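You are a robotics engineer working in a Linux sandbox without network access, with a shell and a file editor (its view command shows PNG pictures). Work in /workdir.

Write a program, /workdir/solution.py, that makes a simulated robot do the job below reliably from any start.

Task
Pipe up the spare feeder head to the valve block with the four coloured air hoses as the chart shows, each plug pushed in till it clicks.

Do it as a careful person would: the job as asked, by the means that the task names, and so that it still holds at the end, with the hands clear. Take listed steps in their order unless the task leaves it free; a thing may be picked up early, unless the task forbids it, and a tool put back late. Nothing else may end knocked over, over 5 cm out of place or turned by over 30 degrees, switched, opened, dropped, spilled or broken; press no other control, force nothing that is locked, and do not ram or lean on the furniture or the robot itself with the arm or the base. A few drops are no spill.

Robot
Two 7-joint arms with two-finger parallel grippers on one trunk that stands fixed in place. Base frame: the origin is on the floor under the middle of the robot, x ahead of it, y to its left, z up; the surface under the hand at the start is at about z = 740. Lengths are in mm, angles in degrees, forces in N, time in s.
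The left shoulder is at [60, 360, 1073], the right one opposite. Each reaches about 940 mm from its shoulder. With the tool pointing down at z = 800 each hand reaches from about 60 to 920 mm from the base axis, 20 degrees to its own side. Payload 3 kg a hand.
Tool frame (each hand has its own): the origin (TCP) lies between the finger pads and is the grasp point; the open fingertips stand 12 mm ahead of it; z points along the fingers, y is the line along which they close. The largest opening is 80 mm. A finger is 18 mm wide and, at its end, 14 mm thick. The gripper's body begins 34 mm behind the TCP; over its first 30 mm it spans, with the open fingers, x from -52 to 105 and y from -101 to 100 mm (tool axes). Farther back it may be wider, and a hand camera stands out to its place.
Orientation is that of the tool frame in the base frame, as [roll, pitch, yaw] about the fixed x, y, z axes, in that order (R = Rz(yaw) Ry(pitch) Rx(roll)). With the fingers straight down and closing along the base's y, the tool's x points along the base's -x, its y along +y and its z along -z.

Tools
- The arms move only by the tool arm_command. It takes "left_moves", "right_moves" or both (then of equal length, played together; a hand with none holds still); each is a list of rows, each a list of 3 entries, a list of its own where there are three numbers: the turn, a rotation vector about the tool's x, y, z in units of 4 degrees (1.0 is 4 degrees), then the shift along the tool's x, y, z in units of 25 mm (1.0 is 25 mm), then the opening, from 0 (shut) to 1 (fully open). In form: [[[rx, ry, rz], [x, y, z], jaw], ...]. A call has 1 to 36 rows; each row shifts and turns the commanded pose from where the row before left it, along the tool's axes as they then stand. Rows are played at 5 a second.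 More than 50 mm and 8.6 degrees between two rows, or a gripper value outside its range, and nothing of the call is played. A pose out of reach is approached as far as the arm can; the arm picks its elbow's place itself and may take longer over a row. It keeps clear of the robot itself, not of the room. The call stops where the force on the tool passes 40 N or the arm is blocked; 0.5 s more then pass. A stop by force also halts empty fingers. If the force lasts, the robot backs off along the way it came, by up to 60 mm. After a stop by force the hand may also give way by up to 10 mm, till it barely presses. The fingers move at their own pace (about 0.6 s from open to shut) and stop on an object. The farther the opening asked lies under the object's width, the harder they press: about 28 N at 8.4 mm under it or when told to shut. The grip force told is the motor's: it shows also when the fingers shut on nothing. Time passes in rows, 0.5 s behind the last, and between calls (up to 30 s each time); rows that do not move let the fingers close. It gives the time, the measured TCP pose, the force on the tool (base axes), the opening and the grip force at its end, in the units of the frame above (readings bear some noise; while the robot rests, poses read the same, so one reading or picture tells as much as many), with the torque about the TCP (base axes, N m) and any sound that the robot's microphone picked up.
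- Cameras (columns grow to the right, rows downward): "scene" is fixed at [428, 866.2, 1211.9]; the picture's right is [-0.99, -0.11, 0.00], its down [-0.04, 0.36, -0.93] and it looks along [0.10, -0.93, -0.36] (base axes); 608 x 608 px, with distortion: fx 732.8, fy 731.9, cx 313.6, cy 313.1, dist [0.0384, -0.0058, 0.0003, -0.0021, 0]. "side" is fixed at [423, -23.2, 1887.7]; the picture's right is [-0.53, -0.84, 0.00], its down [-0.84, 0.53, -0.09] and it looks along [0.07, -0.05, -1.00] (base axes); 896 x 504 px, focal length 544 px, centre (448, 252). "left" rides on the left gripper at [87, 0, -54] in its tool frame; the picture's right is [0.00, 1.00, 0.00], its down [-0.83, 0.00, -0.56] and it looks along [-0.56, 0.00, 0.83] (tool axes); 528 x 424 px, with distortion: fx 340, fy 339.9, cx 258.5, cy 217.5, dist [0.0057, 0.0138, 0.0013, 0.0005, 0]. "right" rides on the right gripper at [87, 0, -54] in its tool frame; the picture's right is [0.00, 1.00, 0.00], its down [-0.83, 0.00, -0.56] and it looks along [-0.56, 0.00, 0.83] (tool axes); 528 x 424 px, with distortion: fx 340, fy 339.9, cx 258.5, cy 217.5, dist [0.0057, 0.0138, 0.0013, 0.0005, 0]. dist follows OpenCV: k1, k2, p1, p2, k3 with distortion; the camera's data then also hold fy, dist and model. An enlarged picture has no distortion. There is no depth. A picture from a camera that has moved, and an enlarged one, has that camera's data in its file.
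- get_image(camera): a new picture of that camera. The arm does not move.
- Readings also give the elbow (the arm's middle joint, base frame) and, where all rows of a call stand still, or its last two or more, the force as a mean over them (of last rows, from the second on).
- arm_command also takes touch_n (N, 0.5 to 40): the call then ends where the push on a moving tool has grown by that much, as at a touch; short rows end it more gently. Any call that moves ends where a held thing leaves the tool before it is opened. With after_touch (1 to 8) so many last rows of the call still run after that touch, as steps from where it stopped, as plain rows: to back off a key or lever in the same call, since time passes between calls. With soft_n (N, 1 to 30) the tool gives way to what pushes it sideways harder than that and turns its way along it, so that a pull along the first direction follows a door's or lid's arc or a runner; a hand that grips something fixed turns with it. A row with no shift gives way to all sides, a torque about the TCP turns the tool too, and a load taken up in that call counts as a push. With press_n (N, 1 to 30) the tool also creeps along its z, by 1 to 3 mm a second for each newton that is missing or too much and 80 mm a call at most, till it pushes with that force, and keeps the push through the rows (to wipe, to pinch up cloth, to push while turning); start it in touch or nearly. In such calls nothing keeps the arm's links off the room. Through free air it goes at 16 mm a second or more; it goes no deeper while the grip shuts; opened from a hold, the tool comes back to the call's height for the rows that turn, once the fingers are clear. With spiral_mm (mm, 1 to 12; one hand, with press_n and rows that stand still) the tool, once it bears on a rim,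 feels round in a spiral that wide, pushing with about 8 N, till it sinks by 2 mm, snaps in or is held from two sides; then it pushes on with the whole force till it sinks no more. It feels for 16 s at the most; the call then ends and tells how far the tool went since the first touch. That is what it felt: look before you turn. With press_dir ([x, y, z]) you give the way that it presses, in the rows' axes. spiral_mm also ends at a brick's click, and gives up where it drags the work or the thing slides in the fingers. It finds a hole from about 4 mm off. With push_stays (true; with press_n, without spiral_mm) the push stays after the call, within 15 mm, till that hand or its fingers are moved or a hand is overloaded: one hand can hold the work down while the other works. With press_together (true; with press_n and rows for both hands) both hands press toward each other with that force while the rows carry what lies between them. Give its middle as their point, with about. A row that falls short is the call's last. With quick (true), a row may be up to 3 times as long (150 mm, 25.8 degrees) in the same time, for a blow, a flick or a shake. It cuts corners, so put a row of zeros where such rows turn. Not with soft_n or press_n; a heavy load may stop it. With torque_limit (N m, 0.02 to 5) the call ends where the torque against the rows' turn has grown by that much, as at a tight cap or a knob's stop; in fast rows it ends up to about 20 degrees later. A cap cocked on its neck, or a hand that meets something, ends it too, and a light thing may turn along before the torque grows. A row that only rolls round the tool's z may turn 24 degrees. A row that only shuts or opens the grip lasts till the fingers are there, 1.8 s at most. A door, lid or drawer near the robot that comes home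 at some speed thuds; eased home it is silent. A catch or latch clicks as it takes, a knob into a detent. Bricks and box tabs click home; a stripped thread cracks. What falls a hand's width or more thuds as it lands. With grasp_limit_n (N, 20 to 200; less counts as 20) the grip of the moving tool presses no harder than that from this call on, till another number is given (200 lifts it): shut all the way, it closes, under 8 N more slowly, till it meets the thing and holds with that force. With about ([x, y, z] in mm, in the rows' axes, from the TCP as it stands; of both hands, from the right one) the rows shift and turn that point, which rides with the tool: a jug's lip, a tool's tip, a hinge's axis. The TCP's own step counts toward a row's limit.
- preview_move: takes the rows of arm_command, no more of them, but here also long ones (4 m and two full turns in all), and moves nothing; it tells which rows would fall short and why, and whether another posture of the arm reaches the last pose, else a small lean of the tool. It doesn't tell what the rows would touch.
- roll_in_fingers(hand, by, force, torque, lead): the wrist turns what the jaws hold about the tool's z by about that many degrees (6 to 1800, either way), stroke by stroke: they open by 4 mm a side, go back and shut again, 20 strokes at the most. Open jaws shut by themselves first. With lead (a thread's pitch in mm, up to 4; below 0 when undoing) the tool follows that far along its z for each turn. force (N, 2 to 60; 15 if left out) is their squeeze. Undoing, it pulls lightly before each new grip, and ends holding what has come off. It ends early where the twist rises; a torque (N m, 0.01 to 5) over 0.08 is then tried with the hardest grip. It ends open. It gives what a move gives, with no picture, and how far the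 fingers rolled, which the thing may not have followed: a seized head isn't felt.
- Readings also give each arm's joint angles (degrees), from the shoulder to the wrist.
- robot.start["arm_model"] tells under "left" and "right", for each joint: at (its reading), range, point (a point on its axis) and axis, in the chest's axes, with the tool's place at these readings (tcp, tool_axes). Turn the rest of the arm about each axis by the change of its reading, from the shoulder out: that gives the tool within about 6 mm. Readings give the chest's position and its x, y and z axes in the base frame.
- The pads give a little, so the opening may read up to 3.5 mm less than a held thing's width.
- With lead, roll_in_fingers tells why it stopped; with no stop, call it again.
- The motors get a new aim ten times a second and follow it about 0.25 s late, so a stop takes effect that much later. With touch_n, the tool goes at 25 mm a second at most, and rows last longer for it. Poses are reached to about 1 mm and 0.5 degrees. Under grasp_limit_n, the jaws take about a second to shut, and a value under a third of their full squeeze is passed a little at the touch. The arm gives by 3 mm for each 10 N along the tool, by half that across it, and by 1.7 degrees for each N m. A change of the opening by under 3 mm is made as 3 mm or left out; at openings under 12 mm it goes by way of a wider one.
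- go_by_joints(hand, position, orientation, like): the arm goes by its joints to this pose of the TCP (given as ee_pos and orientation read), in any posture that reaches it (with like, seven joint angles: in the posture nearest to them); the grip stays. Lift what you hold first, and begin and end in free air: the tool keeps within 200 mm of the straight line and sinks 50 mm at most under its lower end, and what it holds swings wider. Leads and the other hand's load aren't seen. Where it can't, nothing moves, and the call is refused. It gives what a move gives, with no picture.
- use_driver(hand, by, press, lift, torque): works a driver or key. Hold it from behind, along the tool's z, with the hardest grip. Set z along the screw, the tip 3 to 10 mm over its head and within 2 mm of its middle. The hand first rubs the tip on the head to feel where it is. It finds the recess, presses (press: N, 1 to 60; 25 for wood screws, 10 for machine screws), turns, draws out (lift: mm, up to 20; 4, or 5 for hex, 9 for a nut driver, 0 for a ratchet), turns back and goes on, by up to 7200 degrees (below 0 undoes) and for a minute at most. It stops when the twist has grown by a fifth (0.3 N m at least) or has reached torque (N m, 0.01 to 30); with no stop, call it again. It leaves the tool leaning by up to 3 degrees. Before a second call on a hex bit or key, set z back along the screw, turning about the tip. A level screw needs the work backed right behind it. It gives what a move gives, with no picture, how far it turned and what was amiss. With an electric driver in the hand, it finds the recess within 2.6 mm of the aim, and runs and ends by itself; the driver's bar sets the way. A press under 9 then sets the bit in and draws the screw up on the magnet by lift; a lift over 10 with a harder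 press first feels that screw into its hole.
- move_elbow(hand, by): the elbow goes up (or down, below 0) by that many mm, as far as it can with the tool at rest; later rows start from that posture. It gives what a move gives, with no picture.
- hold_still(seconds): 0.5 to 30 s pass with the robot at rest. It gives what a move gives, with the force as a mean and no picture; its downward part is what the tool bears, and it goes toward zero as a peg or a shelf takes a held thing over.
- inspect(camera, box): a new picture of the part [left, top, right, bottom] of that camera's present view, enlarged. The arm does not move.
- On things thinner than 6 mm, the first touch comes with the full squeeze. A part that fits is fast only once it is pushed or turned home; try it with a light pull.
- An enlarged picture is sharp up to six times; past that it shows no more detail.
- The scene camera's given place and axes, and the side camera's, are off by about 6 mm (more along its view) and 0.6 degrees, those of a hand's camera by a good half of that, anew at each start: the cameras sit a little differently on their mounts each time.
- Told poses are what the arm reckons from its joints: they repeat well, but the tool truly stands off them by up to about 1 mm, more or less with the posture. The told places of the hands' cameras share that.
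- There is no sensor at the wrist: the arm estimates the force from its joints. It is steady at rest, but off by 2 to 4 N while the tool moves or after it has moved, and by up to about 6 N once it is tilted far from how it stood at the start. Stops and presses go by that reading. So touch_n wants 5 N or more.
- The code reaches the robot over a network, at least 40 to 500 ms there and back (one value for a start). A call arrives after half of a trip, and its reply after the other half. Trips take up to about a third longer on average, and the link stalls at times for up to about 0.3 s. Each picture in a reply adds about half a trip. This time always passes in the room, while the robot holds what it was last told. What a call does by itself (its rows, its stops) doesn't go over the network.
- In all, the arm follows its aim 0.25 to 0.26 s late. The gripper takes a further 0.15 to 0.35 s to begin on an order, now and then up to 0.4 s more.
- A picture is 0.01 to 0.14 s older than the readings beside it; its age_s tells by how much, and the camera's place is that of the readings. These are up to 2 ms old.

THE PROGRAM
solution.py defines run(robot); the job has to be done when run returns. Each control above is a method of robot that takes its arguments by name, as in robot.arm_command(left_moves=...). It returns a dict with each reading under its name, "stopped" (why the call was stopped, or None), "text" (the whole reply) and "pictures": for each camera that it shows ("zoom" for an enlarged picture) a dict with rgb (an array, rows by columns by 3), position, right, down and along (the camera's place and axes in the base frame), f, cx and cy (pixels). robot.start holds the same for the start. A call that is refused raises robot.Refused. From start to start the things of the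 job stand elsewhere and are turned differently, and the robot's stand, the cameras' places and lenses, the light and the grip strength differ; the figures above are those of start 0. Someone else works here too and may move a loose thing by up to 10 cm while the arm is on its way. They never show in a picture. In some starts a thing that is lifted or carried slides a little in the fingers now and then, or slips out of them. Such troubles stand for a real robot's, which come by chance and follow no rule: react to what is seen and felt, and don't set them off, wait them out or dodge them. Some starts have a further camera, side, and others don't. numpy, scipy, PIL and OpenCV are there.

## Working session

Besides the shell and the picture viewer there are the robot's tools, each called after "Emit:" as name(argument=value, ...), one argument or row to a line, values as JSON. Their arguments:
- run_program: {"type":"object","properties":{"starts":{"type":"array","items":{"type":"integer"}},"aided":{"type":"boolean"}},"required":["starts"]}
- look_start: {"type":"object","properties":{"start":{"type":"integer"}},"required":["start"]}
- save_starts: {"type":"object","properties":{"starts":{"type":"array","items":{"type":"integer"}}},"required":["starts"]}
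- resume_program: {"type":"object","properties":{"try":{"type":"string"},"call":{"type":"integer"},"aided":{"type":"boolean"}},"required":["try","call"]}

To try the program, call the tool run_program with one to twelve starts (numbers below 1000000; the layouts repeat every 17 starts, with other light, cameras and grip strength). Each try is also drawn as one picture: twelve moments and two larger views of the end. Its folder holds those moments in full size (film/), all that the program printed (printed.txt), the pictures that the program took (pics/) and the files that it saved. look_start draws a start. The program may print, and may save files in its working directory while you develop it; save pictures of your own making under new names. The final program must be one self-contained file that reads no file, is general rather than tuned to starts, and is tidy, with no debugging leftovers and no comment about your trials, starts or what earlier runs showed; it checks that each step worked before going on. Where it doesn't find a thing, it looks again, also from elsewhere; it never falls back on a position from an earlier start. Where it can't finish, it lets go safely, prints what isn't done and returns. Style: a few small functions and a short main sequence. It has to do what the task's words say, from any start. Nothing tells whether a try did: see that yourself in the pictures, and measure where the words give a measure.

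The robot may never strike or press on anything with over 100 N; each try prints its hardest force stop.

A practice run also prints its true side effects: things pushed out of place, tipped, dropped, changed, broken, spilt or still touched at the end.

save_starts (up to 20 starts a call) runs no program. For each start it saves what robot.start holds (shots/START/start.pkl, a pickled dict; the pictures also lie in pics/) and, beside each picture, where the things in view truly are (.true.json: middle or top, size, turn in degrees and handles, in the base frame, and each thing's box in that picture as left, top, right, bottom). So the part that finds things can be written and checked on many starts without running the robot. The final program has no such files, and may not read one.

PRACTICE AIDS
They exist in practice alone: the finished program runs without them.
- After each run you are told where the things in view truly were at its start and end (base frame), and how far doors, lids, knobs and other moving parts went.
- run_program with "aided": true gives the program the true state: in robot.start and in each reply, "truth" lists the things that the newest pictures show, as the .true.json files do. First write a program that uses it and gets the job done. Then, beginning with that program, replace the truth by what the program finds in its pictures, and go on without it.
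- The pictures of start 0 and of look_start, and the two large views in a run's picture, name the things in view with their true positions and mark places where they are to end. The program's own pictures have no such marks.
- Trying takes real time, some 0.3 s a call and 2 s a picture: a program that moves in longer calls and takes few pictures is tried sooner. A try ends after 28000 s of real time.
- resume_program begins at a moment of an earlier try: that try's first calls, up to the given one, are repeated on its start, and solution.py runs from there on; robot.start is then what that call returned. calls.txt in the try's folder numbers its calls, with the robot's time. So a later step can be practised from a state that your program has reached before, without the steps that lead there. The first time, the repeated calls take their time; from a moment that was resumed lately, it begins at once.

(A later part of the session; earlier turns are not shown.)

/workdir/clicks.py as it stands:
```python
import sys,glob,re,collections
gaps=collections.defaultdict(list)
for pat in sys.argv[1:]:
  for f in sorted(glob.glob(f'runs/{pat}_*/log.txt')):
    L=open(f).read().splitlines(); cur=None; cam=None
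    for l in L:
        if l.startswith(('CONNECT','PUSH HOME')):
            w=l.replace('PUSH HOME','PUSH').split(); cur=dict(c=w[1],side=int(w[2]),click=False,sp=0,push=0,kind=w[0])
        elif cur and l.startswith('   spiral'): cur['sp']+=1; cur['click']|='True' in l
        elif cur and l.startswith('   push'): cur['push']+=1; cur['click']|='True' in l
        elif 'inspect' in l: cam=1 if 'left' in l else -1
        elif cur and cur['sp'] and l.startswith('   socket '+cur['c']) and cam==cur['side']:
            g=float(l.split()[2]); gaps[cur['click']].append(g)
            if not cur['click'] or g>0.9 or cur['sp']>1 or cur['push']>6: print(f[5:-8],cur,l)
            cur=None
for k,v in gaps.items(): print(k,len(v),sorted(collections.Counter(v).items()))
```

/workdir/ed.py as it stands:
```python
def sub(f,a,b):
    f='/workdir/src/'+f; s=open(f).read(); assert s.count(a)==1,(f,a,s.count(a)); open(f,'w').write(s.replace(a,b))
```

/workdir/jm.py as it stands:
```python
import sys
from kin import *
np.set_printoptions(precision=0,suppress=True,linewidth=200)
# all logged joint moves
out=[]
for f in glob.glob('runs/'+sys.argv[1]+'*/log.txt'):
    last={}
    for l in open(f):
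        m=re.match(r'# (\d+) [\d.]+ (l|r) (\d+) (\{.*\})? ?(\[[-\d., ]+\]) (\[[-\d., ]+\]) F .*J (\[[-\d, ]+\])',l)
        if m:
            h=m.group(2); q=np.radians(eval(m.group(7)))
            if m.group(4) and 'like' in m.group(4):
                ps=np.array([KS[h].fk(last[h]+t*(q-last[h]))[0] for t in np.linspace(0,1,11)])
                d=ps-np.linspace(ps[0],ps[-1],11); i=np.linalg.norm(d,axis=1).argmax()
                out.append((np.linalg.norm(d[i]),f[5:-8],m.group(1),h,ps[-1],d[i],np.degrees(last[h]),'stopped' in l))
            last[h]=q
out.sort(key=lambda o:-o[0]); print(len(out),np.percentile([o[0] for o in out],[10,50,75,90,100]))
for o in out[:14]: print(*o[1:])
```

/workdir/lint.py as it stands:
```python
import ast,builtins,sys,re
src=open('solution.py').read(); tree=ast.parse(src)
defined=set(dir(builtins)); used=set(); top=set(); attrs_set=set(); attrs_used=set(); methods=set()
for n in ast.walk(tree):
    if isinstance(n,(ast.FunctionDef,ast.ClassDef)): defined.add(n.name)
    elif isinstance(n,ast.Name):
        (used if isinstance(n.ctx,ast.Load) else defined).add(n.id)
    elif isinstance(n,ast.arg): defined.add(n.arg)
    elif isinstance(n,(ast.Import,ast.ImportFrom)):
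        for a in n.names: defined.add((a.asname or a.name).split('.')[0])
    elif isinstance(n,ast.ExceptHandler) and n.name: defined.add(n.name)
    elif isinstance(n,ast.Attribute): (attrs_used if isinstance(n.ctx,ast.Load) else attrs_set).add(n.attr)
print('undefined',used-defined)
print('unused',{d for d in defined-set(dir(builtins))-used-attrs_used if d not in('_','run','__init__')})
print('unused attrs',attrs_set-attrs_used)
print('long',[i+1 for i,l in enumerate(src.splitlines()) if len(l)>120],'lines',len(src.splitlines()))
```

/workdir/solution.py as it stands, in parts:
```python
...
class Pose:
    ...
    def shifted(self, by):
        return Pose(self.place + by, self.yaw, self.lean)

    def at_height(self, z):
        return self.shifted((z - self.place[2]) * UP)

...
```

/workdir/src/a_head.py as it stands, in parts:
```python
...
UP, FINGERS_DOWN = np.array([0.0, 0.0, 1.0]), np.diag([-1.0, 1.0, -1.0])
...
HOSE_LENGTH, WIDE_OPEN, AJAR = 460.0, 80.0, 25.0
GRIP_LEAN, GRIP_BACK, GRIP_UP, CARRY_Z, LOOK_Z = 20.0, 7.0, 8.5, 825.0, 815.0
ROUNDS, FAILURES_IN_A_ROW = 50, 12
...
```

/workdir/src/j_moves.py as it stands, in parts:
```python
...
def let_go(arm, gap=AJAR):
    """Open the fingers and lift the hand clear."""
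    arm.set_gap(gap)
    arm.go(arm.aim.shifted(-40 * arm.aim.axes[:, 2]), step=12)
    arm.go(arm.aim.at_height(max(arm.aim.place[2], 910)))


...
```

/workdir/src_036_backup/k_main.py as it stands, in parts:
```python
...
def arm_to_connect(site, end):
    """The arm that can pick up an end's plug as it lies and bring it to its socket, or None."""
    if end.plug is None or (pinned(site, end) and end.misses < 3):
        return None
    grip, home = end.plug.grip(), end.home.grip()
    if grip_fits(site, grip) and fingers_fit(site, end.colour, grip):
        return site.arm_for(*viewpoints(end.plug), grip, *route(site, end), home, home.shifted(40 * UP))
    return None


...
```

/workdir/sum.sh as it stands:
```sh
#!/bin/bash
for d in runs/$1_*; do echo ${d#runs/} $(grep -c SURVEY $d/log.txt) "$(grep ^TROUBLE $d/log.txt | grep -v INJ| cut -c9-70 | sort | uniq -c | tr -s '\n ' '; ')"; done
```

View /workdir/runs/054_start517/film.png

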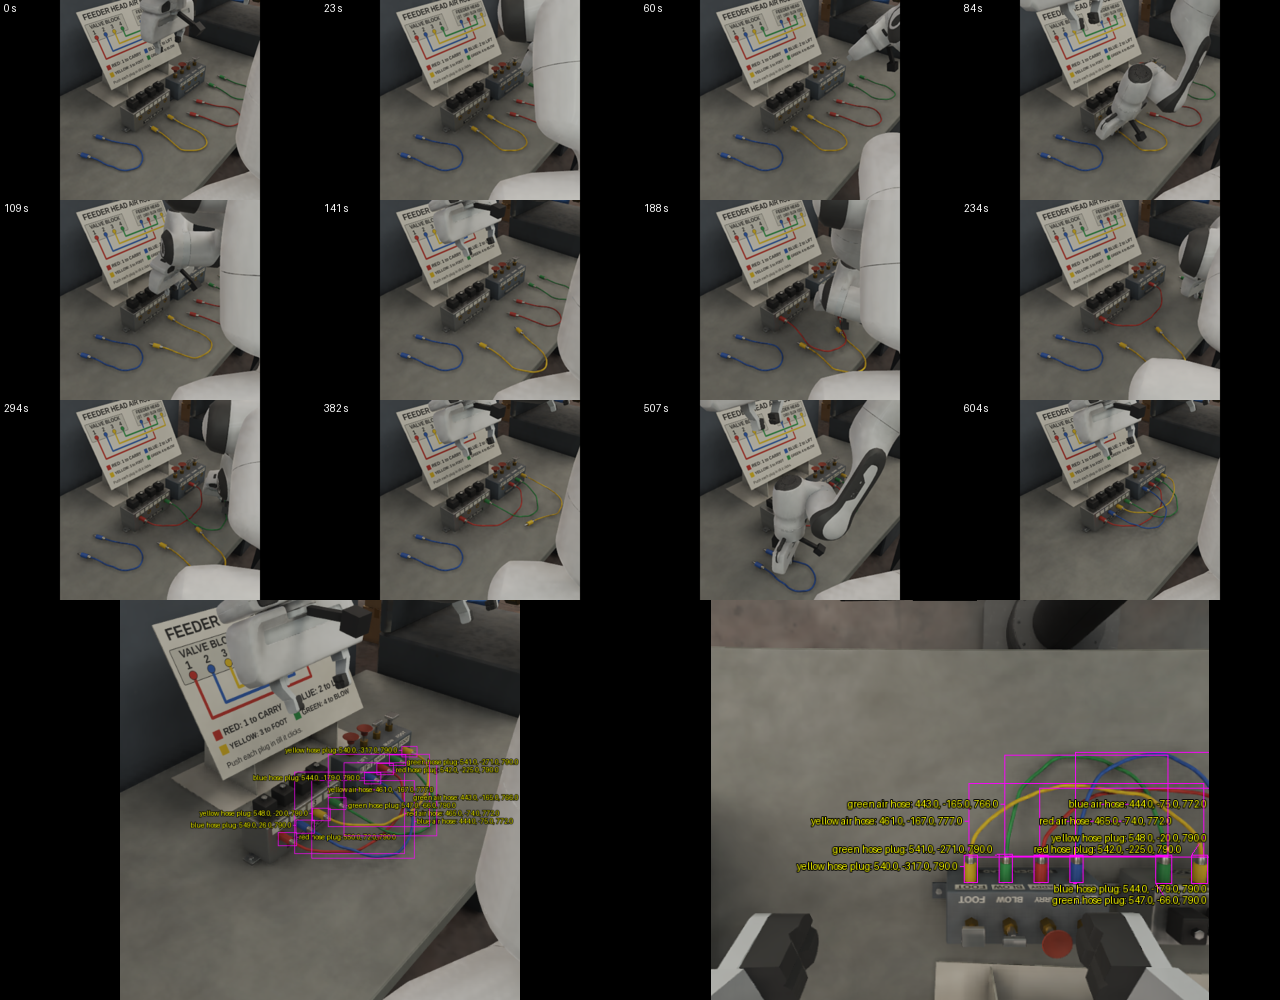

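```bash
cd /workdir && grep -n TROUBLE runs/054_start518/log.txt; awk '/^# 25[0-9] /,/^# 281 /' runs/054_start518/log.txt | cut -c1-330 | head -60
```

```text
309:TROUBLE the right hand did not arrive (out of reach)
# 250 419.7 r 11 {'touch_n': 10} [413.2, -417.4, 755.8] [179.6, 20.1, -169.4] F [0.6, 1.6, -0.4] o 24.5 J [0, 21, -4, 147, 142, 10, -154] ['head pan, tilt: [-20.5, 50.4]']
# 251 421.4 r 2  [413.1, -417.3, 755.5] [179.6, 20.1, -169.4] F [0.5, 1.7, -0.5] o 13.7 J [0, 22, -4, 147, 142, 10, -154] ['head pan, tilt: [-20.5, 50.4]']
# 252 427.9 r 28  [598.3, -128.9, 826.6] [179.7, 20.0, 166.4] F [-1.0, -1.8, 0.8] o 13.7 J [36, 44, -8, 90, 165, -33, -123] ['head pan, tilt: [-20.5, 50.4]']
# 253 429.6 r 4  [598.5, -129.2, 816.4] [179.8, 20.1, 166.4] F [-0.5, -1.8, -0.8] o 13.7 J [34, 45, -5, 90, 160, -32, -120] ['head pan, tilt: [-20.5, 50.4]']
# 254 get_image right
# 255 inspect right
   held [-0.6  0. ] 0.38
# 256 432.6 r 5  [599.5, -128.9, 799.5] [179.7, 20.1, 166.4] F [0.0, -0.4, -0.4] o 13.7 J [32, 47, -2, 90, 155, -31, -115] ['head pan, tilt: [-20.5, 50.4]']
# 257 441.9 r 5 {'press_n': 30, 'spiral_mm': 4} [612.0, -133.0, 798.6] [-179.8, 19.4, 166.3] F [-12.4, 4.5, 2.6] o 13.7 J [30, 49, 1, 86, 154, -34, -117] ['right hand out of reach, approached as far as the arm can: row 5 (row 5: joint 5, 6 at its end (1 is at the shoulder); short by 0.0 mm and 0.0 degrees)', 'the right tool went
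   spiral False [-4.   0.4 -0.1] [-11.4   1.3   2.2]
# 258 443.4 r 3  [612.8, -133.3, 798.5] [-179.8, 19.3, 166.3] F [-16.6, 4.5, 2.1] o 13.7 J [33, 50, -6, 84, 164, -33, -124] ['head pan, tilt: [-20.5, 50.4]']
   push False [-3.1  0.3 -0.2] [-17.2   1.    2.5]
# 259 444.9 r 3  [613.3, -133.5, 798.5] [179.8, 19.1, 166.3] F [-19.5, 4.7, 2.9] o 13.7 J [33, 50, -6, 84, 164, -33, -124] ['head pan, tilt: [-20.5, 50.4]']
   push False [-2.6  0.2 -0.2] [-20.2   0.4   3.3]
# 260 446.4 r 3  [617.1, -134.5, 798.5] [179.8, 19.3, 166.3] F [-16.7, 4.7, 2.8] o 13.7 J [32, 50, -6, 84, 164, -33, -125] ['head pan, tilt: [-20.5, 50.4]', 'heard: snap']
   push True [ 1.3  0.1 -0.2] [-17.8   1.5   3.2]
# 261 447.5 r 3  [617.1, -134.5, 798.5] [179.8, 19.3, 166.3] F [-16.6, 4.8, 2.7] o 13.7 J [32, 50, -6, 84, 164, -33, -125] ['right hand out of reach, approached as far as the arm can: row 1 (row 1: joint 5, 6 at its end (1 is at the shoulder); short by 5.0 mm and 1.0 degrees)', 'head pan, tilt: [-20.5, 50.4]']
   push False [ 1.3  0.1 -0.2] [-17.5   1.3   3.1]
# 262 448.8 r 2  [617.0, -134.5, 798.3] [179.6, 19.7, 166.3] F [-3.9, 4.5, 2.5] o 13.7 J [33, 50, -6, 84, 164, -32, -124] ['head pan, tilt: [-20.5, 50.4]']
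# 263 450.7 r 2  [617.0, -134.5, 798.3] [179.6, 19.8, 166.3] F [-1.0, 1.3, 0.9] o 24.5 J [33, 50, -6, 84, 164, -32, -124] ['head pan, tilt: [-20.5, 50.4]']
# 264 452.6 r 4  [604.1, -134.9, 834.0] [179.6, 20.3, 166.3] F [-0.8, 0.4, -1.1] o 24.5 J [34, 44, -6, 90, 162, -33, -122] ['head pan, tilt: [-20.5, 50.4]']
# 265 454.8 r 6  [604.2, -134.8, 833.9] [179.6, 20.3, 166.3] F [-0.8, 0.4, -1.1] o 24.5 J [34, 44, -6, 90, 162, -33, -122] ['head pan, tilt: [-20.5, 50.4]']
# 266 455.9 r 6  [604.2, -134.8, 833.9] [179.6, 20.3, 166.3] F [-0.7, 0.4, -1.1] o 24.5 J [34, 44, -6, 90, 162, -33, -122] ['right hand out of reach, approached as far as the arm can: row 1 (row 1: joint 5, 6 at its end (1 is at the shoulder); short by 5.0 mm and 2.0 degrees)', 'head pan, tilt: [-20.5, 50.4]']
TROUBLE the right hand did not arrive (out of reach)
# 267 457.2 r 2  [604.2, -134.8, 833.9] [179.6, 20.3, 166.3] F [-0.7, 0.3, -1.1] o 24.5 J [34, 44, -6, 90, 162, -33, -122] ['head pan, tilt: [-20.5, 50.4]']
# 268 458.7 r 4  [596.2, -134.3, 851.6] [179.3, 20.9, 166.2] F [0.3, 0.4, -0.1] o 24.5 J [35, 40, -6, 93, 161, -33, -121] ['right hand out of reach, approached as far as the arm can: row 3 (row 3: joint 5, 6 at its end (1 is at the shoulder); short by 11.0 mm and 1.0 degrees)', 'head pan, tilt: [-20.5, 50.4]']
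# 269 460.8 r 6  [596.3, -134.4, 851.5] [179.3, 20.9, 166.2] F [0.3, 0.3, -0.1] o 24.5 J [35, 40, -6, 93, 161, -33, -121] ['head pan, tilt: [-20.5, 50.4]']
# 270 462.1 r 8  [593.3, -134.4, 857.8] [178.8, 20.9, 166.0] F [0.5, 0.3, -0.7] o 24.5 J [35, 39, -6, 94, 161, -33, -121] ['right hand out of reach, approached as far as the arm can: row 2 (row 2: joint 5, 6 at its end (1 is at the shoulder); short by 8.0 mm and 1.0 degrees)', 'head pan, tilt: [-20.5, 50.4]']
# 271 463.9 r 12  [589.1, -141.7, 862.4] [178.8, 20.3, 166.3] F [1.8, 1.0, -1.8] o 79.9 J [33, 37, -5, 95, 161, -33, -122] ['right hand out of reach, approached as far as the arm can: row 1 (row 1: joint 5, 6 at its end (1 is at the shoulder); short by 28.0 mm and 4.0 degrees)', 'head pan, tilt: [-20.5, 50.4]']
# 272 466.0 r 6  [589.1, -141.7, 862.4] [178.8, 20.3, 166.3] F [1.8, 0.9, -1.8] o 79.9 J [33, 37, -5, 95, 161, -33, -122] ['head pan, tilt: [-20.5, 50.4]']
# 273 467.3 r 36  [584.6, -148.8, 868.5] [178.2, 19.5, 166.1] F [1.5, 0.9, -1.6] o 79.9 J [31, 36, -4, 97, 162, -33, -124] ['right hand out of reach, approached as far as the arm can: row 2 (row 2: joint 5, 6 at its end (1 is at the shoulder); short by 10.0 mm and 2.0 degrees)', 'head pan, tilt: [-20.5, 50.4]']
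# 274 470.1 r 6  [576.3, -154.8, 871.7] [178.1, 18.5, 166.1] F [0.1, 3.2, -1.6] o 79.9 J [30, 34, -2, 99, 162, -33, -124] ['head pan, tilt: [-20.5, 50.4]']
# 275 473.5 r 8  [577.7, -154.7, 980.3] [179.9, 38.3, 166.2] F [-0.1, 1.5, -0.2] o 79.9 J [58, 22, -24, 112, 135, -30, -92] ['head pan, tilt: [-20.5, 50.4]']
# 276 478.0 r 0 {'hand': 'right', 'position': [463.34813339262826, -382.8501588264642, 1110.0], 'orientation': [180.0, -24.999999999999996, 166.66651627689058], 'like': [-6.5, -29.2, 0.4, 149.6, 0.2, 59.7, -6.3]} [463.2, -383.5, 1110.1] [-179.8, -25.0, 166.6] F [0.2, -2.3, -0.7] o 79.9 J [5, -11, -9, 122, 2, 93, 9] ['head pan, t
# 277 479.5 r 3  [463.8, -382.1, 1109.9] [-179.9, -25.0, 166.7] F [0.2, -2.6, -0.9] o 79.9 J [5, -11, -9, 122, 2, 93, 9] ['head pan, tilt: [-20.5, 50.4]']
# 278 482.2 l 9  [564.4, 44.9, 1109.4] [179.9, -24.8, 166.7] F [-0.7, 0.0, 2.1] o 79.9 J [36, 24, -8, 77, 10, 103, 14] ['head pan, tilt: [-20.5, 50.4]']
# 279 get_image left
# 280 get_image right
# 281 inspect left
```

```bash
cd /workdir && cat > t60.py <<'EOF'
import glob,re
n=0
for f in sorted(glob.glob('runs/0[345]*/log.txt')):
    L=open(f).read().splitlines()
    for i,l in enumerate(L):
        if 'spiral_mm' in l and l.startswith('#'):
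            m=re.search(r'J (\[[-\d, ]+\])',l)
            if not m: continue
            J=eval(m.group(1)); n+=1
            if abs(J[4])>100 or J[5]<5:
                tr=[x[:60] for x in L[i:i+30] if x.startswith('TROUBLE')]
                print(f[5:-8],l.split()[1],J,'oor' if 'out of reach' in l else '',tr)
print(n)
EOF
python3 t60.py
```

```text
033_start223 130 [-6, 25, 0, 138, -48, 2, 54]  []
033_start223 344 [-156, -27, 164, 140, -2, -4, 24]  []
033_start279 113 [51, 30, -19, 133, -12, 4, 45]  []
033_start290 147 [43, 29, -16, 133, -21, 2, 48]  []
034_start307 169 [29, 26, -10, 135, -51, 4, 73]  []
034_start307 290 [38, 29, -12, 132, -27, 4, 52]  []
034_start308 214 [1, 25, -7, 137, -54, 0, 61]  []
034_start308 397 [-154, -28, 163, 141, 5, -5, 18]  []
034_start309 163 [1, 28, 0, 132, -39, 4, 47]  []
034_start309 375 [-144, -32, 161, 132, 31, 2, -3]  []
034_start312 226 [63, 30, -28, 139, -4, -2, 44]  []
034_start314 168 [8, 24, -14, 144, -29, -6, 39]  []
034_start314 332 [29, 50, 1, 85, 155, -34, -118] oor ['TROUBLE the right hand did not arrive (out of reach)']
034_start314 372 [-158, -25, 164, 144, 5, -3, 16] oor []
035_start322 168 [29, 35, -6, 125, 41, -8, -22]  []
038_start409 185 [39, 29, -13, 132, -29, 4, 54]  []
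038_start409 301 [27, 26, -9, 135, -54, 4, 76]  []
045_start415 113 [54, 30, -21, 133, -4, 3, 39]  ['TROUBLE-INJECTED drop at 16 of 17']
045_start416 91 [-18, 25, 6, 136, -81, 3, 81]  []
045_start416 320 [28, 49, 2, 86, 154, -34, -117] oor ['TROUBLE the right hand did not arrive (out of reach)']
045_start416 423 [-158, -25, 163, 144, 2, -5, 19]  []
045_start422 278 [40, 32, -14, 130, -17, 2, 40]  []
054_start511 268 [47, 30, -18, 134, -8, 2, 38]  []
054_start512 345 [-153, -25, 163, 143, 9, -3, 15] oor []
054_start512 352 [-155, -27, 164, 140, 4, -3, 20] oor []
054_start513 165 [6, 28, -5, 134, -32, 2, 42]  []
054_start516 239 [55, 28, -24, 137, -18, 3, 54]  []
054_start518 93 [-7, 23, -3, 140, -59, 1, 62]  []
054_start518 257 [30, 49, 1, 86, 154, -34, -117] oor ['TROUBLE the right hand did not arrive (out of reach)']
054_start518 301 [-160, -25, 164, 144, -10, -5, 29]  []
054_start524 326 [43, 28, -21, 137, -19, 1, 50]  []
409
```

```bash
cd /workdir && awk '/^# 32[3-9] /,/^# 367 /' runs/054_start512/log.txt | sed "s/'head pan, tilt: [^']*'//" | cut -c1-420 | head -70
```

```text
# 323 437.5 l 3  [483.1, 355.5, 1110.0] [179.7, -24.8, -168.8] F [-0.5, 1.8, -0.6] o 79.6 J [8, -8, -9, 119, 3, 93, 10] 
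# 324 439.8 r 9  [569.7, -74.9, 1109.9] [179.7, -25.1, -168.2] F [-0.5, -0.7, -1.4] o 79.9 J [26, 22, 2, 80, 6, 102, 15] 
# 325 get_image left
# 326 get_image right
# 327 inspect left
   socket red -0.6 1.0
   socket yellow -0.8 1.0
   socket green -1.0 0.99
# 328 inspect right
   socket red -0.2 1.0
   socket yellow 0.0 1.0
   socket green -0.2 1.0
   socket blue -0.4 1.0
SURVEY 11 done 7
# 329 442.9 r 9  [519.9, -279.7, 1249.7] [179.6, -10.1, -168.3] F [0.3, -0.7, 0.3] o 25.5 J [16, -9, -6, 101, -1, 98, -1] 
CONNECT blue 1 left [-161.4  148.3] 69
# 331 446.2 l 13  [447.2, 276.8, 877.1] [-179.8, 5.3, -100.3] F [-0.3, 0.4, -1.3] o 24.8 J [3, -3, 10, 157, -11, 27, 102] 
# 332 get_image left
# 333 inspect left
# 334 449.9 l 5  [446.1, 269.8, 810.6] [180.0, 20.3, -100.3] F [-1.5, 0.2, 0.1] o 24.8 J [-85, -34, 116, 152, 32, 23, 82] 
# 335 get_image left
# 336 inspect left
   lying [-0.3  1.7 -0.1] 0 0.2 0.17
# 337 451.4 l 2  [444.6, 269.9, 777.3] [180.0, 20.4, -100.2] F [-0.9, 1.3, -1.1] o 24.8 J [-94, -37, 127, 151, 36, 18, 81] 
# 338 454.1 l 11 {'touch_n': 10} [444.1, 270.4, 755.3] [180.0, 20.3, -100.3] F [0.5, -0.4, -0.3] o 24.8 J [-99, -39, 133, 149, 40, 16, 79] 
# 339 455.5 l 2  [444.1, 270.4, 755.4] [180.0, 20.3, -100.3] F [0.4, -0.3, -0.4] o 13.9 J [-99, -39, 133, 149, 40, 16, 79] 
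# 340 459.9 l 19  [567.3, 301.1, 824.7] [179.8, 20.3, -168.9] F [-1.3, -1.0, -1.1] o 13.9 J [-149, -21, 157, 146, -5, -4, 27] 
# 341 461.2 l 4  [566.9, 300.9, 815.0] [179.8, 20.3, -168.8] F [-1.8, 1.6, -0.7] o 13.9 J [-150, -23, 158, 145, -5, -6, 27] 
# 342 get_image left
# 343 inspect left
   held [-0.9  3.3] 0.19
# 344 463.0 l 5  [568.9, 301.1, 799.2] [179.4, 17.1, -168.9] F [-0.8, 0.4, 0.1] o 13.9 J [-153, -25, 163, 143, 9, -3, 15] 
# 345 475.6 l 5 {'press_n': 30, 'spiral_mm': 4} [568.8, 301.2, 799.2] [179.5, 17.1, -168.9] F [-0.6, 0.4, 0.0] o 13.9 J [-153, -25, 163, 143, 9, -3, 15] ['left hand out of reach, approached as far as the arm can: row 1, 2, 3, 4, 5 (row 1: joint 3 at its end (1 is at the shoulder); short by 0.0 mm and 0.0 degrees)']
   spiral False [-18.3   0.7   0.3] [-0.1 -0.6  0.2]
# 346 476.4 l 1  [568.9, 301.1, 799.3] [179.5, 17.1, -168.9] F [-1.9, 1.2, -0.4] o 13.9 J [-152, -25, 163, 143, 12, -3, 13] 
# 347 477.1 l 1  [567.6, 299.6, 798.4] [-179.9, 16.4, -168.8] F [-0.5, 0.7, -1.8] o 13.9 J [-149, -26, 164, 141, 32, -1, -4] 
# 348 478.7 l 5  [566.5, 299.9, 815.1] [-179.7, 19.5, -168.6] F [-0.8, 0.2, -2.0] o 13.9 J [-148, -24, 163, 143, 33, -4, -4] 
# 349 get_image left
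# 350 inspect left
   held [-1.1  4.5] 0.25
# 351 480.3 l 4  [567.4, 300.4, 799.4] [-179.8, 22.1, -168.7] F [-1.1, -0.8, -2.6] o 13.9 J [-152, -26, 164, 145, 13, -11, 13] 
# 352 493.7 l 5 {'press_n': 30, 'spiral_mm': 4} [586.0, 302.7, 796.8] [179.7, 18.3, -168.5] F [-7.7, -1.5, -5.3] o 13.9 J [-155, -27, 164, 140, 4, -3, 20] ['left hand out of reach, approached as far as the arm can: row 5 (row 5: joint 3 at its end (1 is at the shoulder); short by 0.0 mm and 0.0 degrees)', 'the left tool went since the first touch: [11.7, 0.9, -2.0]']
   spiral False [-0.1 -1.2 -2.8] [-9.   0.4 -1.4]
# 353 494.5 l 3  [586.0, 302.6, 796.9] [179.7, 18.3, -168.4] F [-7.7, -2.8, -4.7] o 13.9 J [-158, -27, 164, 140, -10, -3, 31] ['left hand out of reach, approached as far as the arm can: row 1 (row 1: joint 3 at its end (1 is at the shoulder); short by 4.0 mm and 1.0 degrees)']
   push False [-0.1 -1.3 -2.7] [-6.6 -0.9 -2.3]
# 354 495.6 l 3  [586.0, 302.6, 796.9] [179.7, 18.3, -168.4] F [-14.5, -2.6, -1.3] o 13.9 J [-158, -27, 164, 140, -10, -3, 31] 
   push False [-0.1 -1.3 -2.7] [-13.3   0.6   1.1]
# 355 496.8 l 3  [586.0, 302.6, 796.9] [179.6, 18.1, -168.5] F [-22.7, -4.5, 0.6] o 13.9 J [-158, -27, 164, 140, -10, -3, 31] 
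   push False [-0.1 -1.3 -2.7] [-21.3   0.6   3. ]
# 356 498.0 l 3  [586.1, 302.7, 797.0] [179.5, 17.8, -168.7] F [-26.6, -5.8, -0.2] o 13.9 J [-158, -27, 164, 140, -11, -2, 31] 
   push False [-0.  -1.3 -2.6] [-25.8  -0.2   2.2]
# 357 499.1 l 3  [589.8, 303.5, 797.2] [179.6, 17.9, -168.6] F [-21.1, -2.5, -1.0] o 13.9 J [-156, -27, 164, 139, 1, -2, 21] ['heard: snap']
   push True [ 3.8 -1.2 -2.4] [-20.    1.9   1.3]
# 358 500.3 l 3  [589.9, 303.5, 797.3] [179.5, 17.7, -168.7] F [-25.6, -4.1, -2.1] o 13.9 J [-156, -27, 165, 139, 1, -2, 21] 
   push False [ 3.9 -1.2 -2.3] [-24.5   1.3   0.4]
# 359 501.7 l 4  [589.8, 303.4, 797.3] [179.3, 18.0, -168.5] F [0.5, 0.6, -7.7] o 13.9 J [-155, -27, 163, 139, 1, -2, 22] 
# 360 503.3 l 2  [589.9, 303.3, 797.4] [179.3, 17.9, -168.5] F [-0.8, 1.5, -2.0] o 24.8 J [-155, -27, 163, 139, 1, -2, 22] 
# 361 504.6 l 4  [577.3, 300.4, 836.7] [179.8, 18.6, -168.9] F [-1.1, 0.8, -2.2] o 24.8 J [-150, -20, 159, 144, 1, 1, 22] 
# 362 505.6 l 2  [576.2, 299.7, 911.5] [179.5, 18.3, -168.7] F [-2.0, 0.7, 0.2] o 24.8 J [-127, -9, 135, 145, -3, 12, 24] 
# 363 508.0 l 9  [479.0, 353.4, 1110.9] [179.6, -24.1, -168.1] F [-0.1, 1.2, 0.3] o 79.9 J [-127, 14, 130, 120, -4, 92, 19] 
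# 364 509.8 l 6  [479.1, 353.3, 1110.9] [179.7, -24.1, -168.1] F [-0.1, 1.0, 0.3] o 79.9 J [-127, 14, 130, 120, -4, 92, 19] 
# 365 511.5 l 6  [483.3, 355.3, 1110.2] [179.8, -25.0, -168.7] F [-0.5, 0.0, -0.8] o 79.9 J [-126, 12, 128, 118, -3, 93, 17] 
# 366 516.2 l 0 {'hand': 'left', 'position': [483.1662225674512, 355.72130810546776, 1110.0], 'orientation': [-180.0, -24.999999999999996, -168.61645605420486], 'like': [-2.8, -7.9, -0.2, 126.8, -0.1, 61.1, -3.0]} [483.3, 355.5, 1110.5] [-179.9, -25.2, -168.5] F [0.3, 0.8, -0.8] o 79.9 J [4, -7, -6, 118, 4, 94, 10] 
# 367 517.4 l 3  [483.2, 355.3, 1109.7] [-179.9, -24.7, -168.5] F [0.1, -0.6, 1.0] o 79.9 J [4, -8, -5, 119, 4, 93, 10] 
```

```bash
cd /workdir && python3 mk.py && cp solution.py final_054.py && cp -r src src_054_backup && python3 - <<'EOF'
from ed import sub
sub('k_main.py','home, home.shifted(40 * UP))','home, home.at_height(CLEAR_Z))')
sub('j_moves.py','max(arm.aim.place[2], 910)','max(arm.aim.place[2], CLEAR_Z)')
sub('a_head.py','GRIP_LEAN, GRIP_BACK, GRIP_UP, CARRY_Z, LOOK_Z = 20.0, 7.0, 8.5, 825.0, 815.0','GRIP_LEAN, GRIP_BACK, GRIP_UP = 20.0, 7.0, 8.5\nLOOK_Z, CARRY_Z, CLEAR_Z = 815.0, 825.0, 910.0')
EOF
python3 mk.py wrap.py && python3 lint.py && grep -n CLEAR_Z solution.py
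```

```text
undefined set()
unused {'__getattr__', '_time'}
unused attrs set()
long [811, 862, 893, 903, 940, 1075, 1079, 1090, 1092] lines 1101
28:LOOK_Z, CARRY_Z, CLEAR_Z = 815.0, 825.0, 910.0
781:    arm.go(arm.aim.at_height(max(arm.aim.place[2], CLEAR_Z)))
992:        return site.arm_for(*viewpoints(end.plug), grip, *route(site, end), home, home.at_height(CLEAR_Z))
```

Emit:
run_program(
  starts=[518,416,314,512,535,529],
)

```text
start 518: the program ran to its end; ended at 730 s after 408 calls; force stops 0; side effects: none; picture: runs/055_start518/film.png
truly, at the start (base frame, mm): red air hose middle [398.0, -357.0, 743.0]; red hose plug middle [504.0, -302.0, 747.0], turned -83.0 degrees; red hose plug middle [515.0, -391.0, 747.0], turned -83.0 degrees; blue air hose middle [383.0, 120.0, 741.0]; blue hose plug middle [499.0, 152.0, 747.0], turned -96.0 degrees; blue hose plug middle [489.0, 63.0, 747.0], turned -96.0 degrees; yellow air hose middle [495.0, -86.0, 743.0]; yellow hose plug middle [616.0, -81.0, 747.0], turned -109.0 degrees; yellow hose plug middle [586.0, -166.0, 747.0], turned -109.0 degrees; green air hose middle [321.0, -483.0, 743.0]; green hose plug middle [422.0, -418.0, 747.0], turned -79.0 degrees; green hose plug middle [439.0, -506.0, 747.0], turned -79.0 degrees; hose chart middle [793.0, -217.0, 913.0], turned -102.0 degrees
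truly, at the end (base frame, mm): red air hose middle [542.0, -129.0, 777.0]; red hose plug middle [657.0, -2.0, 790.0], turned -103.0 degrees; red hose plug middle [588.0, -292.0, 790.0], turned -104.0 degrees; blue air hose middle [524.0, -125.0, 766.0]; blue hose plug middle [646.0, -47.0, 790.0], turned -103.0 degrees; blue hose plug middle [599.0, -247.0, 790.0], turned -104.0 degrees; yellow air hose middle [523.0, -218.0, 773.0]; yellow hose plug middle [636.0, -91.0, 790.0], turned -103.0 degrees; yellow hose plug middle [567.0, -381.0, 790.0], turned -104.0 degrees; green air hose middle [502.0, -212.0, 772.0]; green hose plug middle [625.0, -136.0, 790.0], turned -103.0 degrees; green hose plug middle [578.0, -337.0, 790.0], turned -103.0 degrees; hose chart middle [793.0, -217.0, 913.0], turned -102.0 degrees
All eight plugs are clicked in.

start 416: the program ran to its end; ended at 428 s after 318 calls; force stops 0; side effects: none; picture: runs/055_start416/film.png
truly, at the start (base frame, mm): red air hose middle [398.0, -357.0, 743.0]; red hose plug middle [504.0, -302.0, 747.0], turned -83.0 degrees; red hose plug middle [515.0, -391.0, 747.0], turned -83.0 degrees; blue air hose middle [383.0, 120.0, 741.0]; blue hose plug middle [499.0, 152.0, 747.0], turned -96.0 degrees; blue hose plug middle [489.0, 63.0, 747.0], turned -96.0 degrees; yellow air hose middle [495.0, -86.0, 743.0]; yellow hose plug middle [616.0, -81.0, 747.0], turned -109.0 degrees; yellow hose plug middle [586.0, -166.0, 747.0], turned -109.0 degrees; green air hose middle [320.0, -483.0, 743.0]; green hose plug middle [422.0, -418.0, 747.0], turned -79.0 degrees; green hose plug middle [439.0, -506.0, 747.0], turned -79.0 degrees; hose chart middle [793.0, -217.0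, 913.0], turned -102.0 degrees
truly, at the end (base frame, mm): red air hose middle [543.0, -128.0, 774.0]; red hose plug middle [657.0, -2.0, 790.0], turned -103.0 degrees; red hose plug middle [588.0, -292.0, 790.0], turned -104.0 degrees; blue air hose middle [523.0, -125.0, 771.0]; blue hose plug middle [646.0, -47.0, 790.0], turned -103.0 degrees; blue hose plug middle [599.0, -247.0, 790.0], turned -104.0 degrees; yellow air hose middle [523.0, -218.0, 772.0]; yellow hose plug middle [636.0, -92.0, 790.0], turned -103.0 degrees; yellow hose plug middle [567.0, -381.0, 790.0], turned -104.0 degrees; green air hose middle [502.0, -212.0, 772.0]; green hose plug middle [625.0, -136.0, 790.0], turned -103.0 degrees; green hose plug middle [578.0, -337.0, 790.0], turned -103.0 degrees; hose chart middle [793.0, -217.0, 913.0], turned -102.0 degrees
All eight plugs are clicked in.

start 314: the program ran to its end; ended at 483 s after 323 calls; force stops 0; side effects: none; picture: runs/055_start314/film.png
truly, at the start (base frame, mm): red air hose middle [398.0, -357.0, 743.0]; red hose plug middle [504.0, -302.0, 747.0], turned -83.0 degrees; red hose plug middle [515.0, -391.0, 747.0], turned -83.0 degrees; blue air hose middle [383.0, 120.0, 741.0]; blue hose plug middle [499.0, 152.0, 747.0], turned -96.0 degrees; blue hose plug middle [489.0, 63.0, 747.0], turned -96.0 degrees; yellow air hose middle [495.0, -86.0, 743.0]; yellow hose plug middle [616.0, -81.0, 747.0], turned -109.0 degrees; yellow hose plug middle [586.0, -166.0, 747.0], turned -109.0 degrees; green air hose middle [321.0, -483.0, 743.0]; green hose plug middle [422.0, -418.0, 747.0], turned -79.0 degrees; green hose plug middle [439.0, -506.0, 747.0], turned -79.0 degrees
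truly, at the end (base frame, mm): red air hose middle [544.0, -128.0, 773.0]; red hose plug middle [657.0, -2.0, 790.0], turned -103.0 degrees; red hose plug middle [588.0, -292.0, 790.0], turned -104.0 degrees; blue air hose middle [524.0, -125.0, 769.0]; blue hose plug middle [646.0, -47.0, 790.0], turned -103.0 degrees; blue hose plug middle [599.0, -247.0, 790.0], turned -104.0 degrees; yellow air hose middle [523.0, -218.0, 771.0]; yellow hose plug middle [636.0, -92.0, 790.0], turned -103.0 degrees; yellow hose plug middle [567.0, -381.0, 790.0], turned -104.0 degrees; green air hose middle [502.0, -212.0, 770.0]; green hose plug middle [625.0, -136.0, 790.0], turned -103.0 degrees; green hose plug middle [577.0, -337.0, 789.0], turned -103.0 degrees; hose chart middle [793.0, -217.0, 913.0], turned -102.0 degrees
All eight plugs are clicked in.

start 512: the program ran to its end; ended at 492 s after 356 calls; force stops 0; side effects: none; picture: runs/055_start512/film.png
truly, at the start (base frame, mm): red air hose middle [479.0, 153.0, 743.0]; red hose plug middle [595.0, 184.0, 747.0], turned -98.0 degrees; red hose plug middle [585.0, 95.0, 747.0], turned -97.0 degrees; blue air hose middle [448.0, 527.0, 743.0]; blue hose plug middle [569.0, 527.0, 747.0], turned -112.0 degrees; blue hose plug middle [535.0, 444.0, 747.0], turned -112.0 degrees; yellow air hose middle [367.0, 209.0, 744.0]; yellow hose plug middle [474.0, 280.0, 747.0], turned -75.0 degrees; yellow hose plug middle [483.0, 171.0, 748.0], turned -85.0 degrees; green air hose middle [542.0, -97.0, 743.0]; green hose plug middle [659.0, -72.0, 747.0], turned -100.0 degrees; green hose plug middle [644.0, -161.0, 747.0], turned -100.0 degrees; hose chart middle [869.0, 212.0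, 913.0], turned -83.0 degrees
truly, at the end (base frame, mm): red air hose middle [537.0, 189.0, 772.0]; red hose plug middle [587.0, 350.0, 790.0], turned -78.0 degrees; red hose plug middle [646.0, 58.0, 790.0], turned -79.0 degrees; blue air hose middle [516.0, 183.0, 772.0]; blue hose plug middle [596.0, 305.0, 790.0], turned -79.0 degrees; blue hose plug middle [637.0, 103.0, 790.0], turned -79.0 degrees; yellow air hose middle [555.0, 97.0, 774.0]; yellow hose plug middle [605.0, 260.0, 790.0], turned -77.0 degrees; yellow hose plug middle [664.0, -32.0, 790.0], turned -79.0 degrees; green air hose middle [534.0, 94.0, 770.0]; green hose plug middle [614.0, 215.0, 790.0], turned -78.0 degrees; green hose plug middle [655.0, 13.0, 790.0], turned -79.0 degrees
All eight plugs are clicked in.

start 535: the program ran to its end; ended at 433 s after 322 calls; force stops 0; side effects: none; picture: runs/055_start535/film.png
truly, at the start (base frame, mm): red air hose middle [398.0, -357.0, 743.0]; red hose plug middle [504.0, -302.0, 747.0], turned -83.0 degrees; red hose plug middle [515.0, -391.0, 747.0], turned -83.0 degrees; blue air hose middle [383.0, 120.0, 741.0]; blue hose plug middle [499.0, 152.0, 747.0], turned -96.0 degrees; blue hose plug middle [489.0, 63.0, 747.0], turned -96.0 degrees; yellow air hose middle [495.0, -86.0, 743.0]; yellow hose plug middle [616.0, -81.0, 747.0], turned -109.0 degrees; yellow hose plug middle [586.0, -166.0, 747.0], turned -109.0 degrees; green air hose middle [321.0, -483.0, 743.0]; green hose plug middle [422.0, -418.0, 747.0], turned -79.0 degrees; green hose plug middle [439.0, -506.0, 747.0], turned -79.0 degrees; hose chart middle [793.0, -217.0, 913.0], turned -102.0 degrees
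truly, at the end (base frame, mm): red air hose middle [543.0, -128.0, 774.0]; red hose plug middle [657.0, -2.0, 790.0], turned -103.0 degrees; red hose plug middle [588.0, -292.0, 790.0], turned -104.0 degrees; blue air hose middle [523.0, -125.0, 770.0]; blue hose plug middle [646.0, -47.0, 790.0], turned -103.0 degrees; blue hose plug middle [599.0, -247.0, 790.0], turned -104.0 degrees; yellow air hose middle [523.0, -218.0, 772.0]; yellow hose plug middle [636.0, -91.0, 790.0], turned -103.0 degrees; yellow hose plug middle [567.0, -381.0, 790.0], turned -104.0 degrees; green air hose middle [502.0, -212.0, 772.0]; green hose plug middle [625.0, -136.0, 790.0], turned -103.0 degrees; green hose plug middle [578.0, -337.0, 790.0], turned -103.0 degrees; hose chart middle [793.0, -217.0, 913.0], turned -102.0 degrees
All eight plugs are clicked in.

start 529: the program ran to its end; ended at 480 s after 354 calls; force stops 0; side effects: none; picture: runs/055_start529/film.png
truly, at the start (base frame, mm): red air hose middle [479.0, 153.0, 743.0]; red hose plug middle [595.0, 184.0, 747.0], turned -98.0 degrees; red hose plug middle [585.0, 95.0, 747.0], turned -97.0 degrees; blue air hose middle [448.0, 527.0, 743.0]; blue hose plug middle [569.0, 527.0, 747.0], turned -112.0 degrees; blue hose plug middle [535.0, 444.0, 747.0], turned -112.0 degrees; yellow air hose middle [367.0, 209.0, 744.0]; yellow hose plug middle [474.0, 280.0, 747.0], turned -75.0 degrees; yellow hose plug middle [483.0, 171.0, 748.0], turned -85.0 degrees; green air hose middle [542.0, -97.0, 743.0]; green hose plug middle [659.0, -72.0, 747.0], turned -100.0 degrees; green hose plug middle [644.0, -161.0, 747.0], turned -100.0 degrees
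truly, at the end (base frame, mm): red air hose middle [538.0, 188.0, 771.0]; red hose plug middle [587.0, 350.0, 790.0], turned -78.0 degrees; red hose plug middle [646.0, 58.0, 790.0], turned -79.0 degrees; blue air hose middle [516.0, 183.0, 772.0]; blue hose plug middle [596.0, 305.0, 790.0], turned -78.0 degrees; blue hose plug middle [636.0, 103.0, 790.0], turned -79.0 degrees; yellow air hose middle [555.0, 98.0, 773.0]; yellow hose plug middle [605.0, 260.0, 790.0], turned -78.0 degrees; yellow hose plug middle [664.0, -32.0, 790.0], turned -79.0 degrees; green air hose middle [534.0, 94.0, 770.0]; green hose plug middle [614.0, 215.0, 790.0], turned -78.0 degrees; green hose plug middle [655.0, 13.0, 790.0], turned -79.0 degrees
All eight plugs are clicked in.
```

```bash
cd /workdir && ./sum.sh 055; python3 clicks.py 055; python3 jm.py 055 | head -5; python3 t60.py | grep ^055; grep -E "^(SHIFT|CONNECT|TROUBLE|PUSH)|preview" runs/055_start518/log.txt | cut -c1-200
```

```text
055_start314 10  1 the right hand did not arrive (out of reach);
055_start416 11 
055_start512 13 
055_start518 14  1 the fingers came down on something; 1 the right hand did not arrive (out of reach);
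055_start529 13 
055_start535 11 
055_start314 {'c': 'green', 'side': -1, 'click': True, 'sp': 1, 'push': 7, 'kind': 'CONNECT'}    socket green -0.4 1.0
True 48 [(-1.6, 1), (-1.4, 1), (-1.2, 5), (-1.0, 6), (-0.8, 8), (-0.6, 7), (-0.4, 7), (-0.2, 8), (0.0, 3), (0.2, 2)]
20 [ 29.  79. 104. 209. 243.]
055_start518 124 r [ 465. -381. 1113.] [ 197. -142.  -14.] [ 100.    9. -136.  152. -164.  -33.  110.] False
055_start314 275 r [ 459. -387. 1106.] [168. 112.  65.] [ 62.  22. -27. 112. 135. -30. -91.] False
055_start518 267 r [ 464. -388. 1113.] [ 109. -170.   52.] [ -20.  -23.  -13.  162. -131.  -19.  100.] False
055_start518 240 r [ 465. -384. 1113.] [  89. -167.   48.] [ -52.  -30.   15.  170. -107.  -26.   83.] False
055_start314 93 [-12, 23, 2, 140, -55, 2, 58]  []
055_start314 259 [28, 49, 3, 86, 151, -34, -114] oor ['TROUBLE the right hand did not arrive (out of reach)']
055_start314 300 [-160, -24, 164, 144, -7, -4, 26] oor []
055_start416 115 [-23, 26, 11, 135, -88, 4, 87]  []
055_start416 306 [-158, -26, 163, 145, -3, -8, 23]  []
055_start512 132 [-8, 24, 2, 137, -49, 4, 54]  []
055_start512 344 [-156, -27, 163, 140, -6, -3, 27] oor []
055_start518 93 [0, 24, -11, 139, -64, -3, 68]  []
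055_start518 396 [-159, -25, 162, 144, -11, -5, 30]  []
055_start529 132 [-5, 25, 0, 138, -50, 2, 56]  []
055_start529 342 [-154, -27, 162, 141, -2, -4, 25]  []
055_start535 310 [-159, -25, 162, 144, -13, -6, 32]  []
SHIFT red 1 left lean 20 [ -95.  -134.6] 23 -> [-186.9 -122.5] 11
CONNECT yellow -1 right [-39.3  18.7] -10
# 105 preview_move left left hand would fall short: row 2, 3, 4, 5 (row 2: the arm is stretched; short by 22.0 mm and 2.0 degrees; no clear posture reaches the last pose from here; it does with the to
# 107 preview_move right right hand would fall short: row 4 (row 4: joint 4 at its end (1 is at the shoulder); short by 109.0 mm and 0.0 degrees; another posture of the arm reaches the last pose)
SHIFT red -1 right lean 0 [-175. -242.] 34 -> [-260.4 -360.5] 34
TROUBLE the right hand did not arrive (out of reach)
CONNECT yellow 1 left [-143.8   -2.2] 67
CONNECT blue -1 left [-189.4  219.9] 7
CONNECT blue 1 left [-202.6  150.3] 86
SHIFT green 1 right lean 20 [-145.2 -279.5] 20 -> [-186.9 -277.6] 10
# 248 preview_move left left hand would fall short: row 2, 3, 4, 5 (row 2: the arm is stretched; short by 53.0 mm and 3.0 degrees; another posture of the arm reaches the last pose)
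SHIFT green 1 right lean 20 [-182.4 -272.5] 16 -> [-156.9 -242.9] 8
TROUBLE the fingers came down on something
CONNECT red 1 left [-192.4 -164. ] 41
SHIFT red -1 left lean 0 [-206.9   -3.9] -86 -> [-273.2   90.7] -44
CONNECT red -1 left [-254.8   37.7] -97
CONNECT green 1 left [-192.7  -39.4] 65
CONNECT green -1 right [-164.2 -154.5] -70
```

```bash
cd /workdir && cat kin.py | head -40; cat t54.py; cat shots/0/*scene*.true.json 2>/dev/null | head -c 1500; ls shots/0
```

```text
import pickle,re,glob,numpy as np
from scipy.spatial.transform import Rotation as R
S=pickle.load(open('/workdir/shots/0/start.pkl','rb'))
class K:
    def __init__(s,h):
        m=S['arm_model'][h]; s.at=np.radians(m['at']); s.p=np.array(m['point'])+[0,0,1073.1]; s.a=np.array(m['axis']); s.tcp=np.array(m['tcp'])+[0,0,1073.1]; s.ax=np.array(m['tool_axes']).T
        s.lim=np.radians(m['range'])
    def fk(s,q):
        Rm=np.eye(3); t=np.zeros(3); P=[];A=[]
        rs=R.from_rotvec(s.a*(q-s.at)[:,None]).as_matrix()
        for i in range(7):
            P.append(Rm@s.p[i]+t); A.append(Rm@s.a[i])
            t=Rm@(s.p[i]-rs[i]@s.p[i])+t; Rm=Rm@rs[i]
        p=Rm@s.tcp+t; P=np.array(P);A=np.array(A)
        return p,Rm@s.ax,np.r_[np.cross(A,p-P).T/1000,A.T],P
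    def step(s,q,p,ax,w=None,pull=0,q0=None,it=3):
        for _ in range(it):
            pp,aa,J,_P=s.fk(q)
            e=np.r_[(p-pp)/1000,R.from_matrix(ax@aa.T).as_rotvec()]
            W=np.ones(7) if w is None else w.copy()
            for _ in range(3):
                Jp=(J*W).T@np.linalg.inv((J*W)@J.T+1e-5*np.eye(6))
                d=Jp@e
                if pull: z=pull*(q0-q)*(W>0); d+=z-Jp@(J@z)
                bad=((q+d<s.lim[:,0])|(q+d>s.lim[:,1]))&(W>0)
                if not bad.any(): break
                W=W*(~bad)
            q=np.clip(q+d,*s.lim.T)
        return q
    def line(s,q,p1,a1,n=None,**k):
        p0,a0,_,_=s.fk(q); rv=R.from_matrix(a1@a0.T).as_rotvec()
        n=n or int(max(np.linalg.norm(p1-p0)/10,np.linalg.norm(rv)/0.04,2))
        for i in range(1,n+1): q=s.step(q,p0+(p1-p0)*i/n,R.from_rotvec(rv*i/n).as_matrix()@a0,**k)
        return q
KS={'l':K('left'),'r':K('right')}
def moves(f):
    last={}
    for l in open(f):
        m=re.match(r'# (\d+) [\d.]+ (l|r) (\d+) (.*?)(\[[-\d., ]+\]) (\[[-\d., ]+\]) F .*J (\[[-\d, ]+\])',l)
        if m:
from dev import *
cal={}
for f in glob.glob('runs/0[234]*/cal.pkl'):
    s=int(f.split('start')[1].split('/')[0]); cal[s%17]=bench_frame([Block(*b) for b in pickle.load(open(f,'rb'))['blocks']])
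for k in sorted(cal): print(k,cal[k].middle,round(cal[k].yaw),end=' | ')
C=[]
for s in list(range(17))+list(range(200,300)):
    for c in('scene','side'):
        f=f'shots/{s}/pics/000_{c}'
        if os.path.exists(f+'.png'):
            v=View(load(f)); b=cal[s%17]; p=b.at(-200,-600,1150)
            uv=v.project(p)/v.size
            if v.scale(p)>0 and b.local(v.origin)[1]>0: C.append((min(uv.min(),1-uv.max()),s,c))
C.sort(reverse=True); print(C[:8]); ims=[]
for _,s,c in C[:6]:
    f=f'shots/{s}/pics/000_{c}'; v=View(load(f)); b=cal[s%17]; im=cv2.imread(f+'.png')
    for z in (740,940,1140): cv2.line(im,*[tuple(v.project(b.at(i,-580,z)).astype(int)) for i in(-300,0)],(0,255,255),1)
    k=600/max(im.shape[:2]); im=cv2.resize(im,None,fx=k,fy=k)[:400]; ims.append(cv2.copyMakeBorder(im,0,400-im.shape[0],0,600-im.shape[1],cv2.BORDER_CONSTANT))
montage(ims,2,'v/m.png',0.9,[f'{s}{c}' for _,s,c in C[:6]])
pics
start.pkl
```

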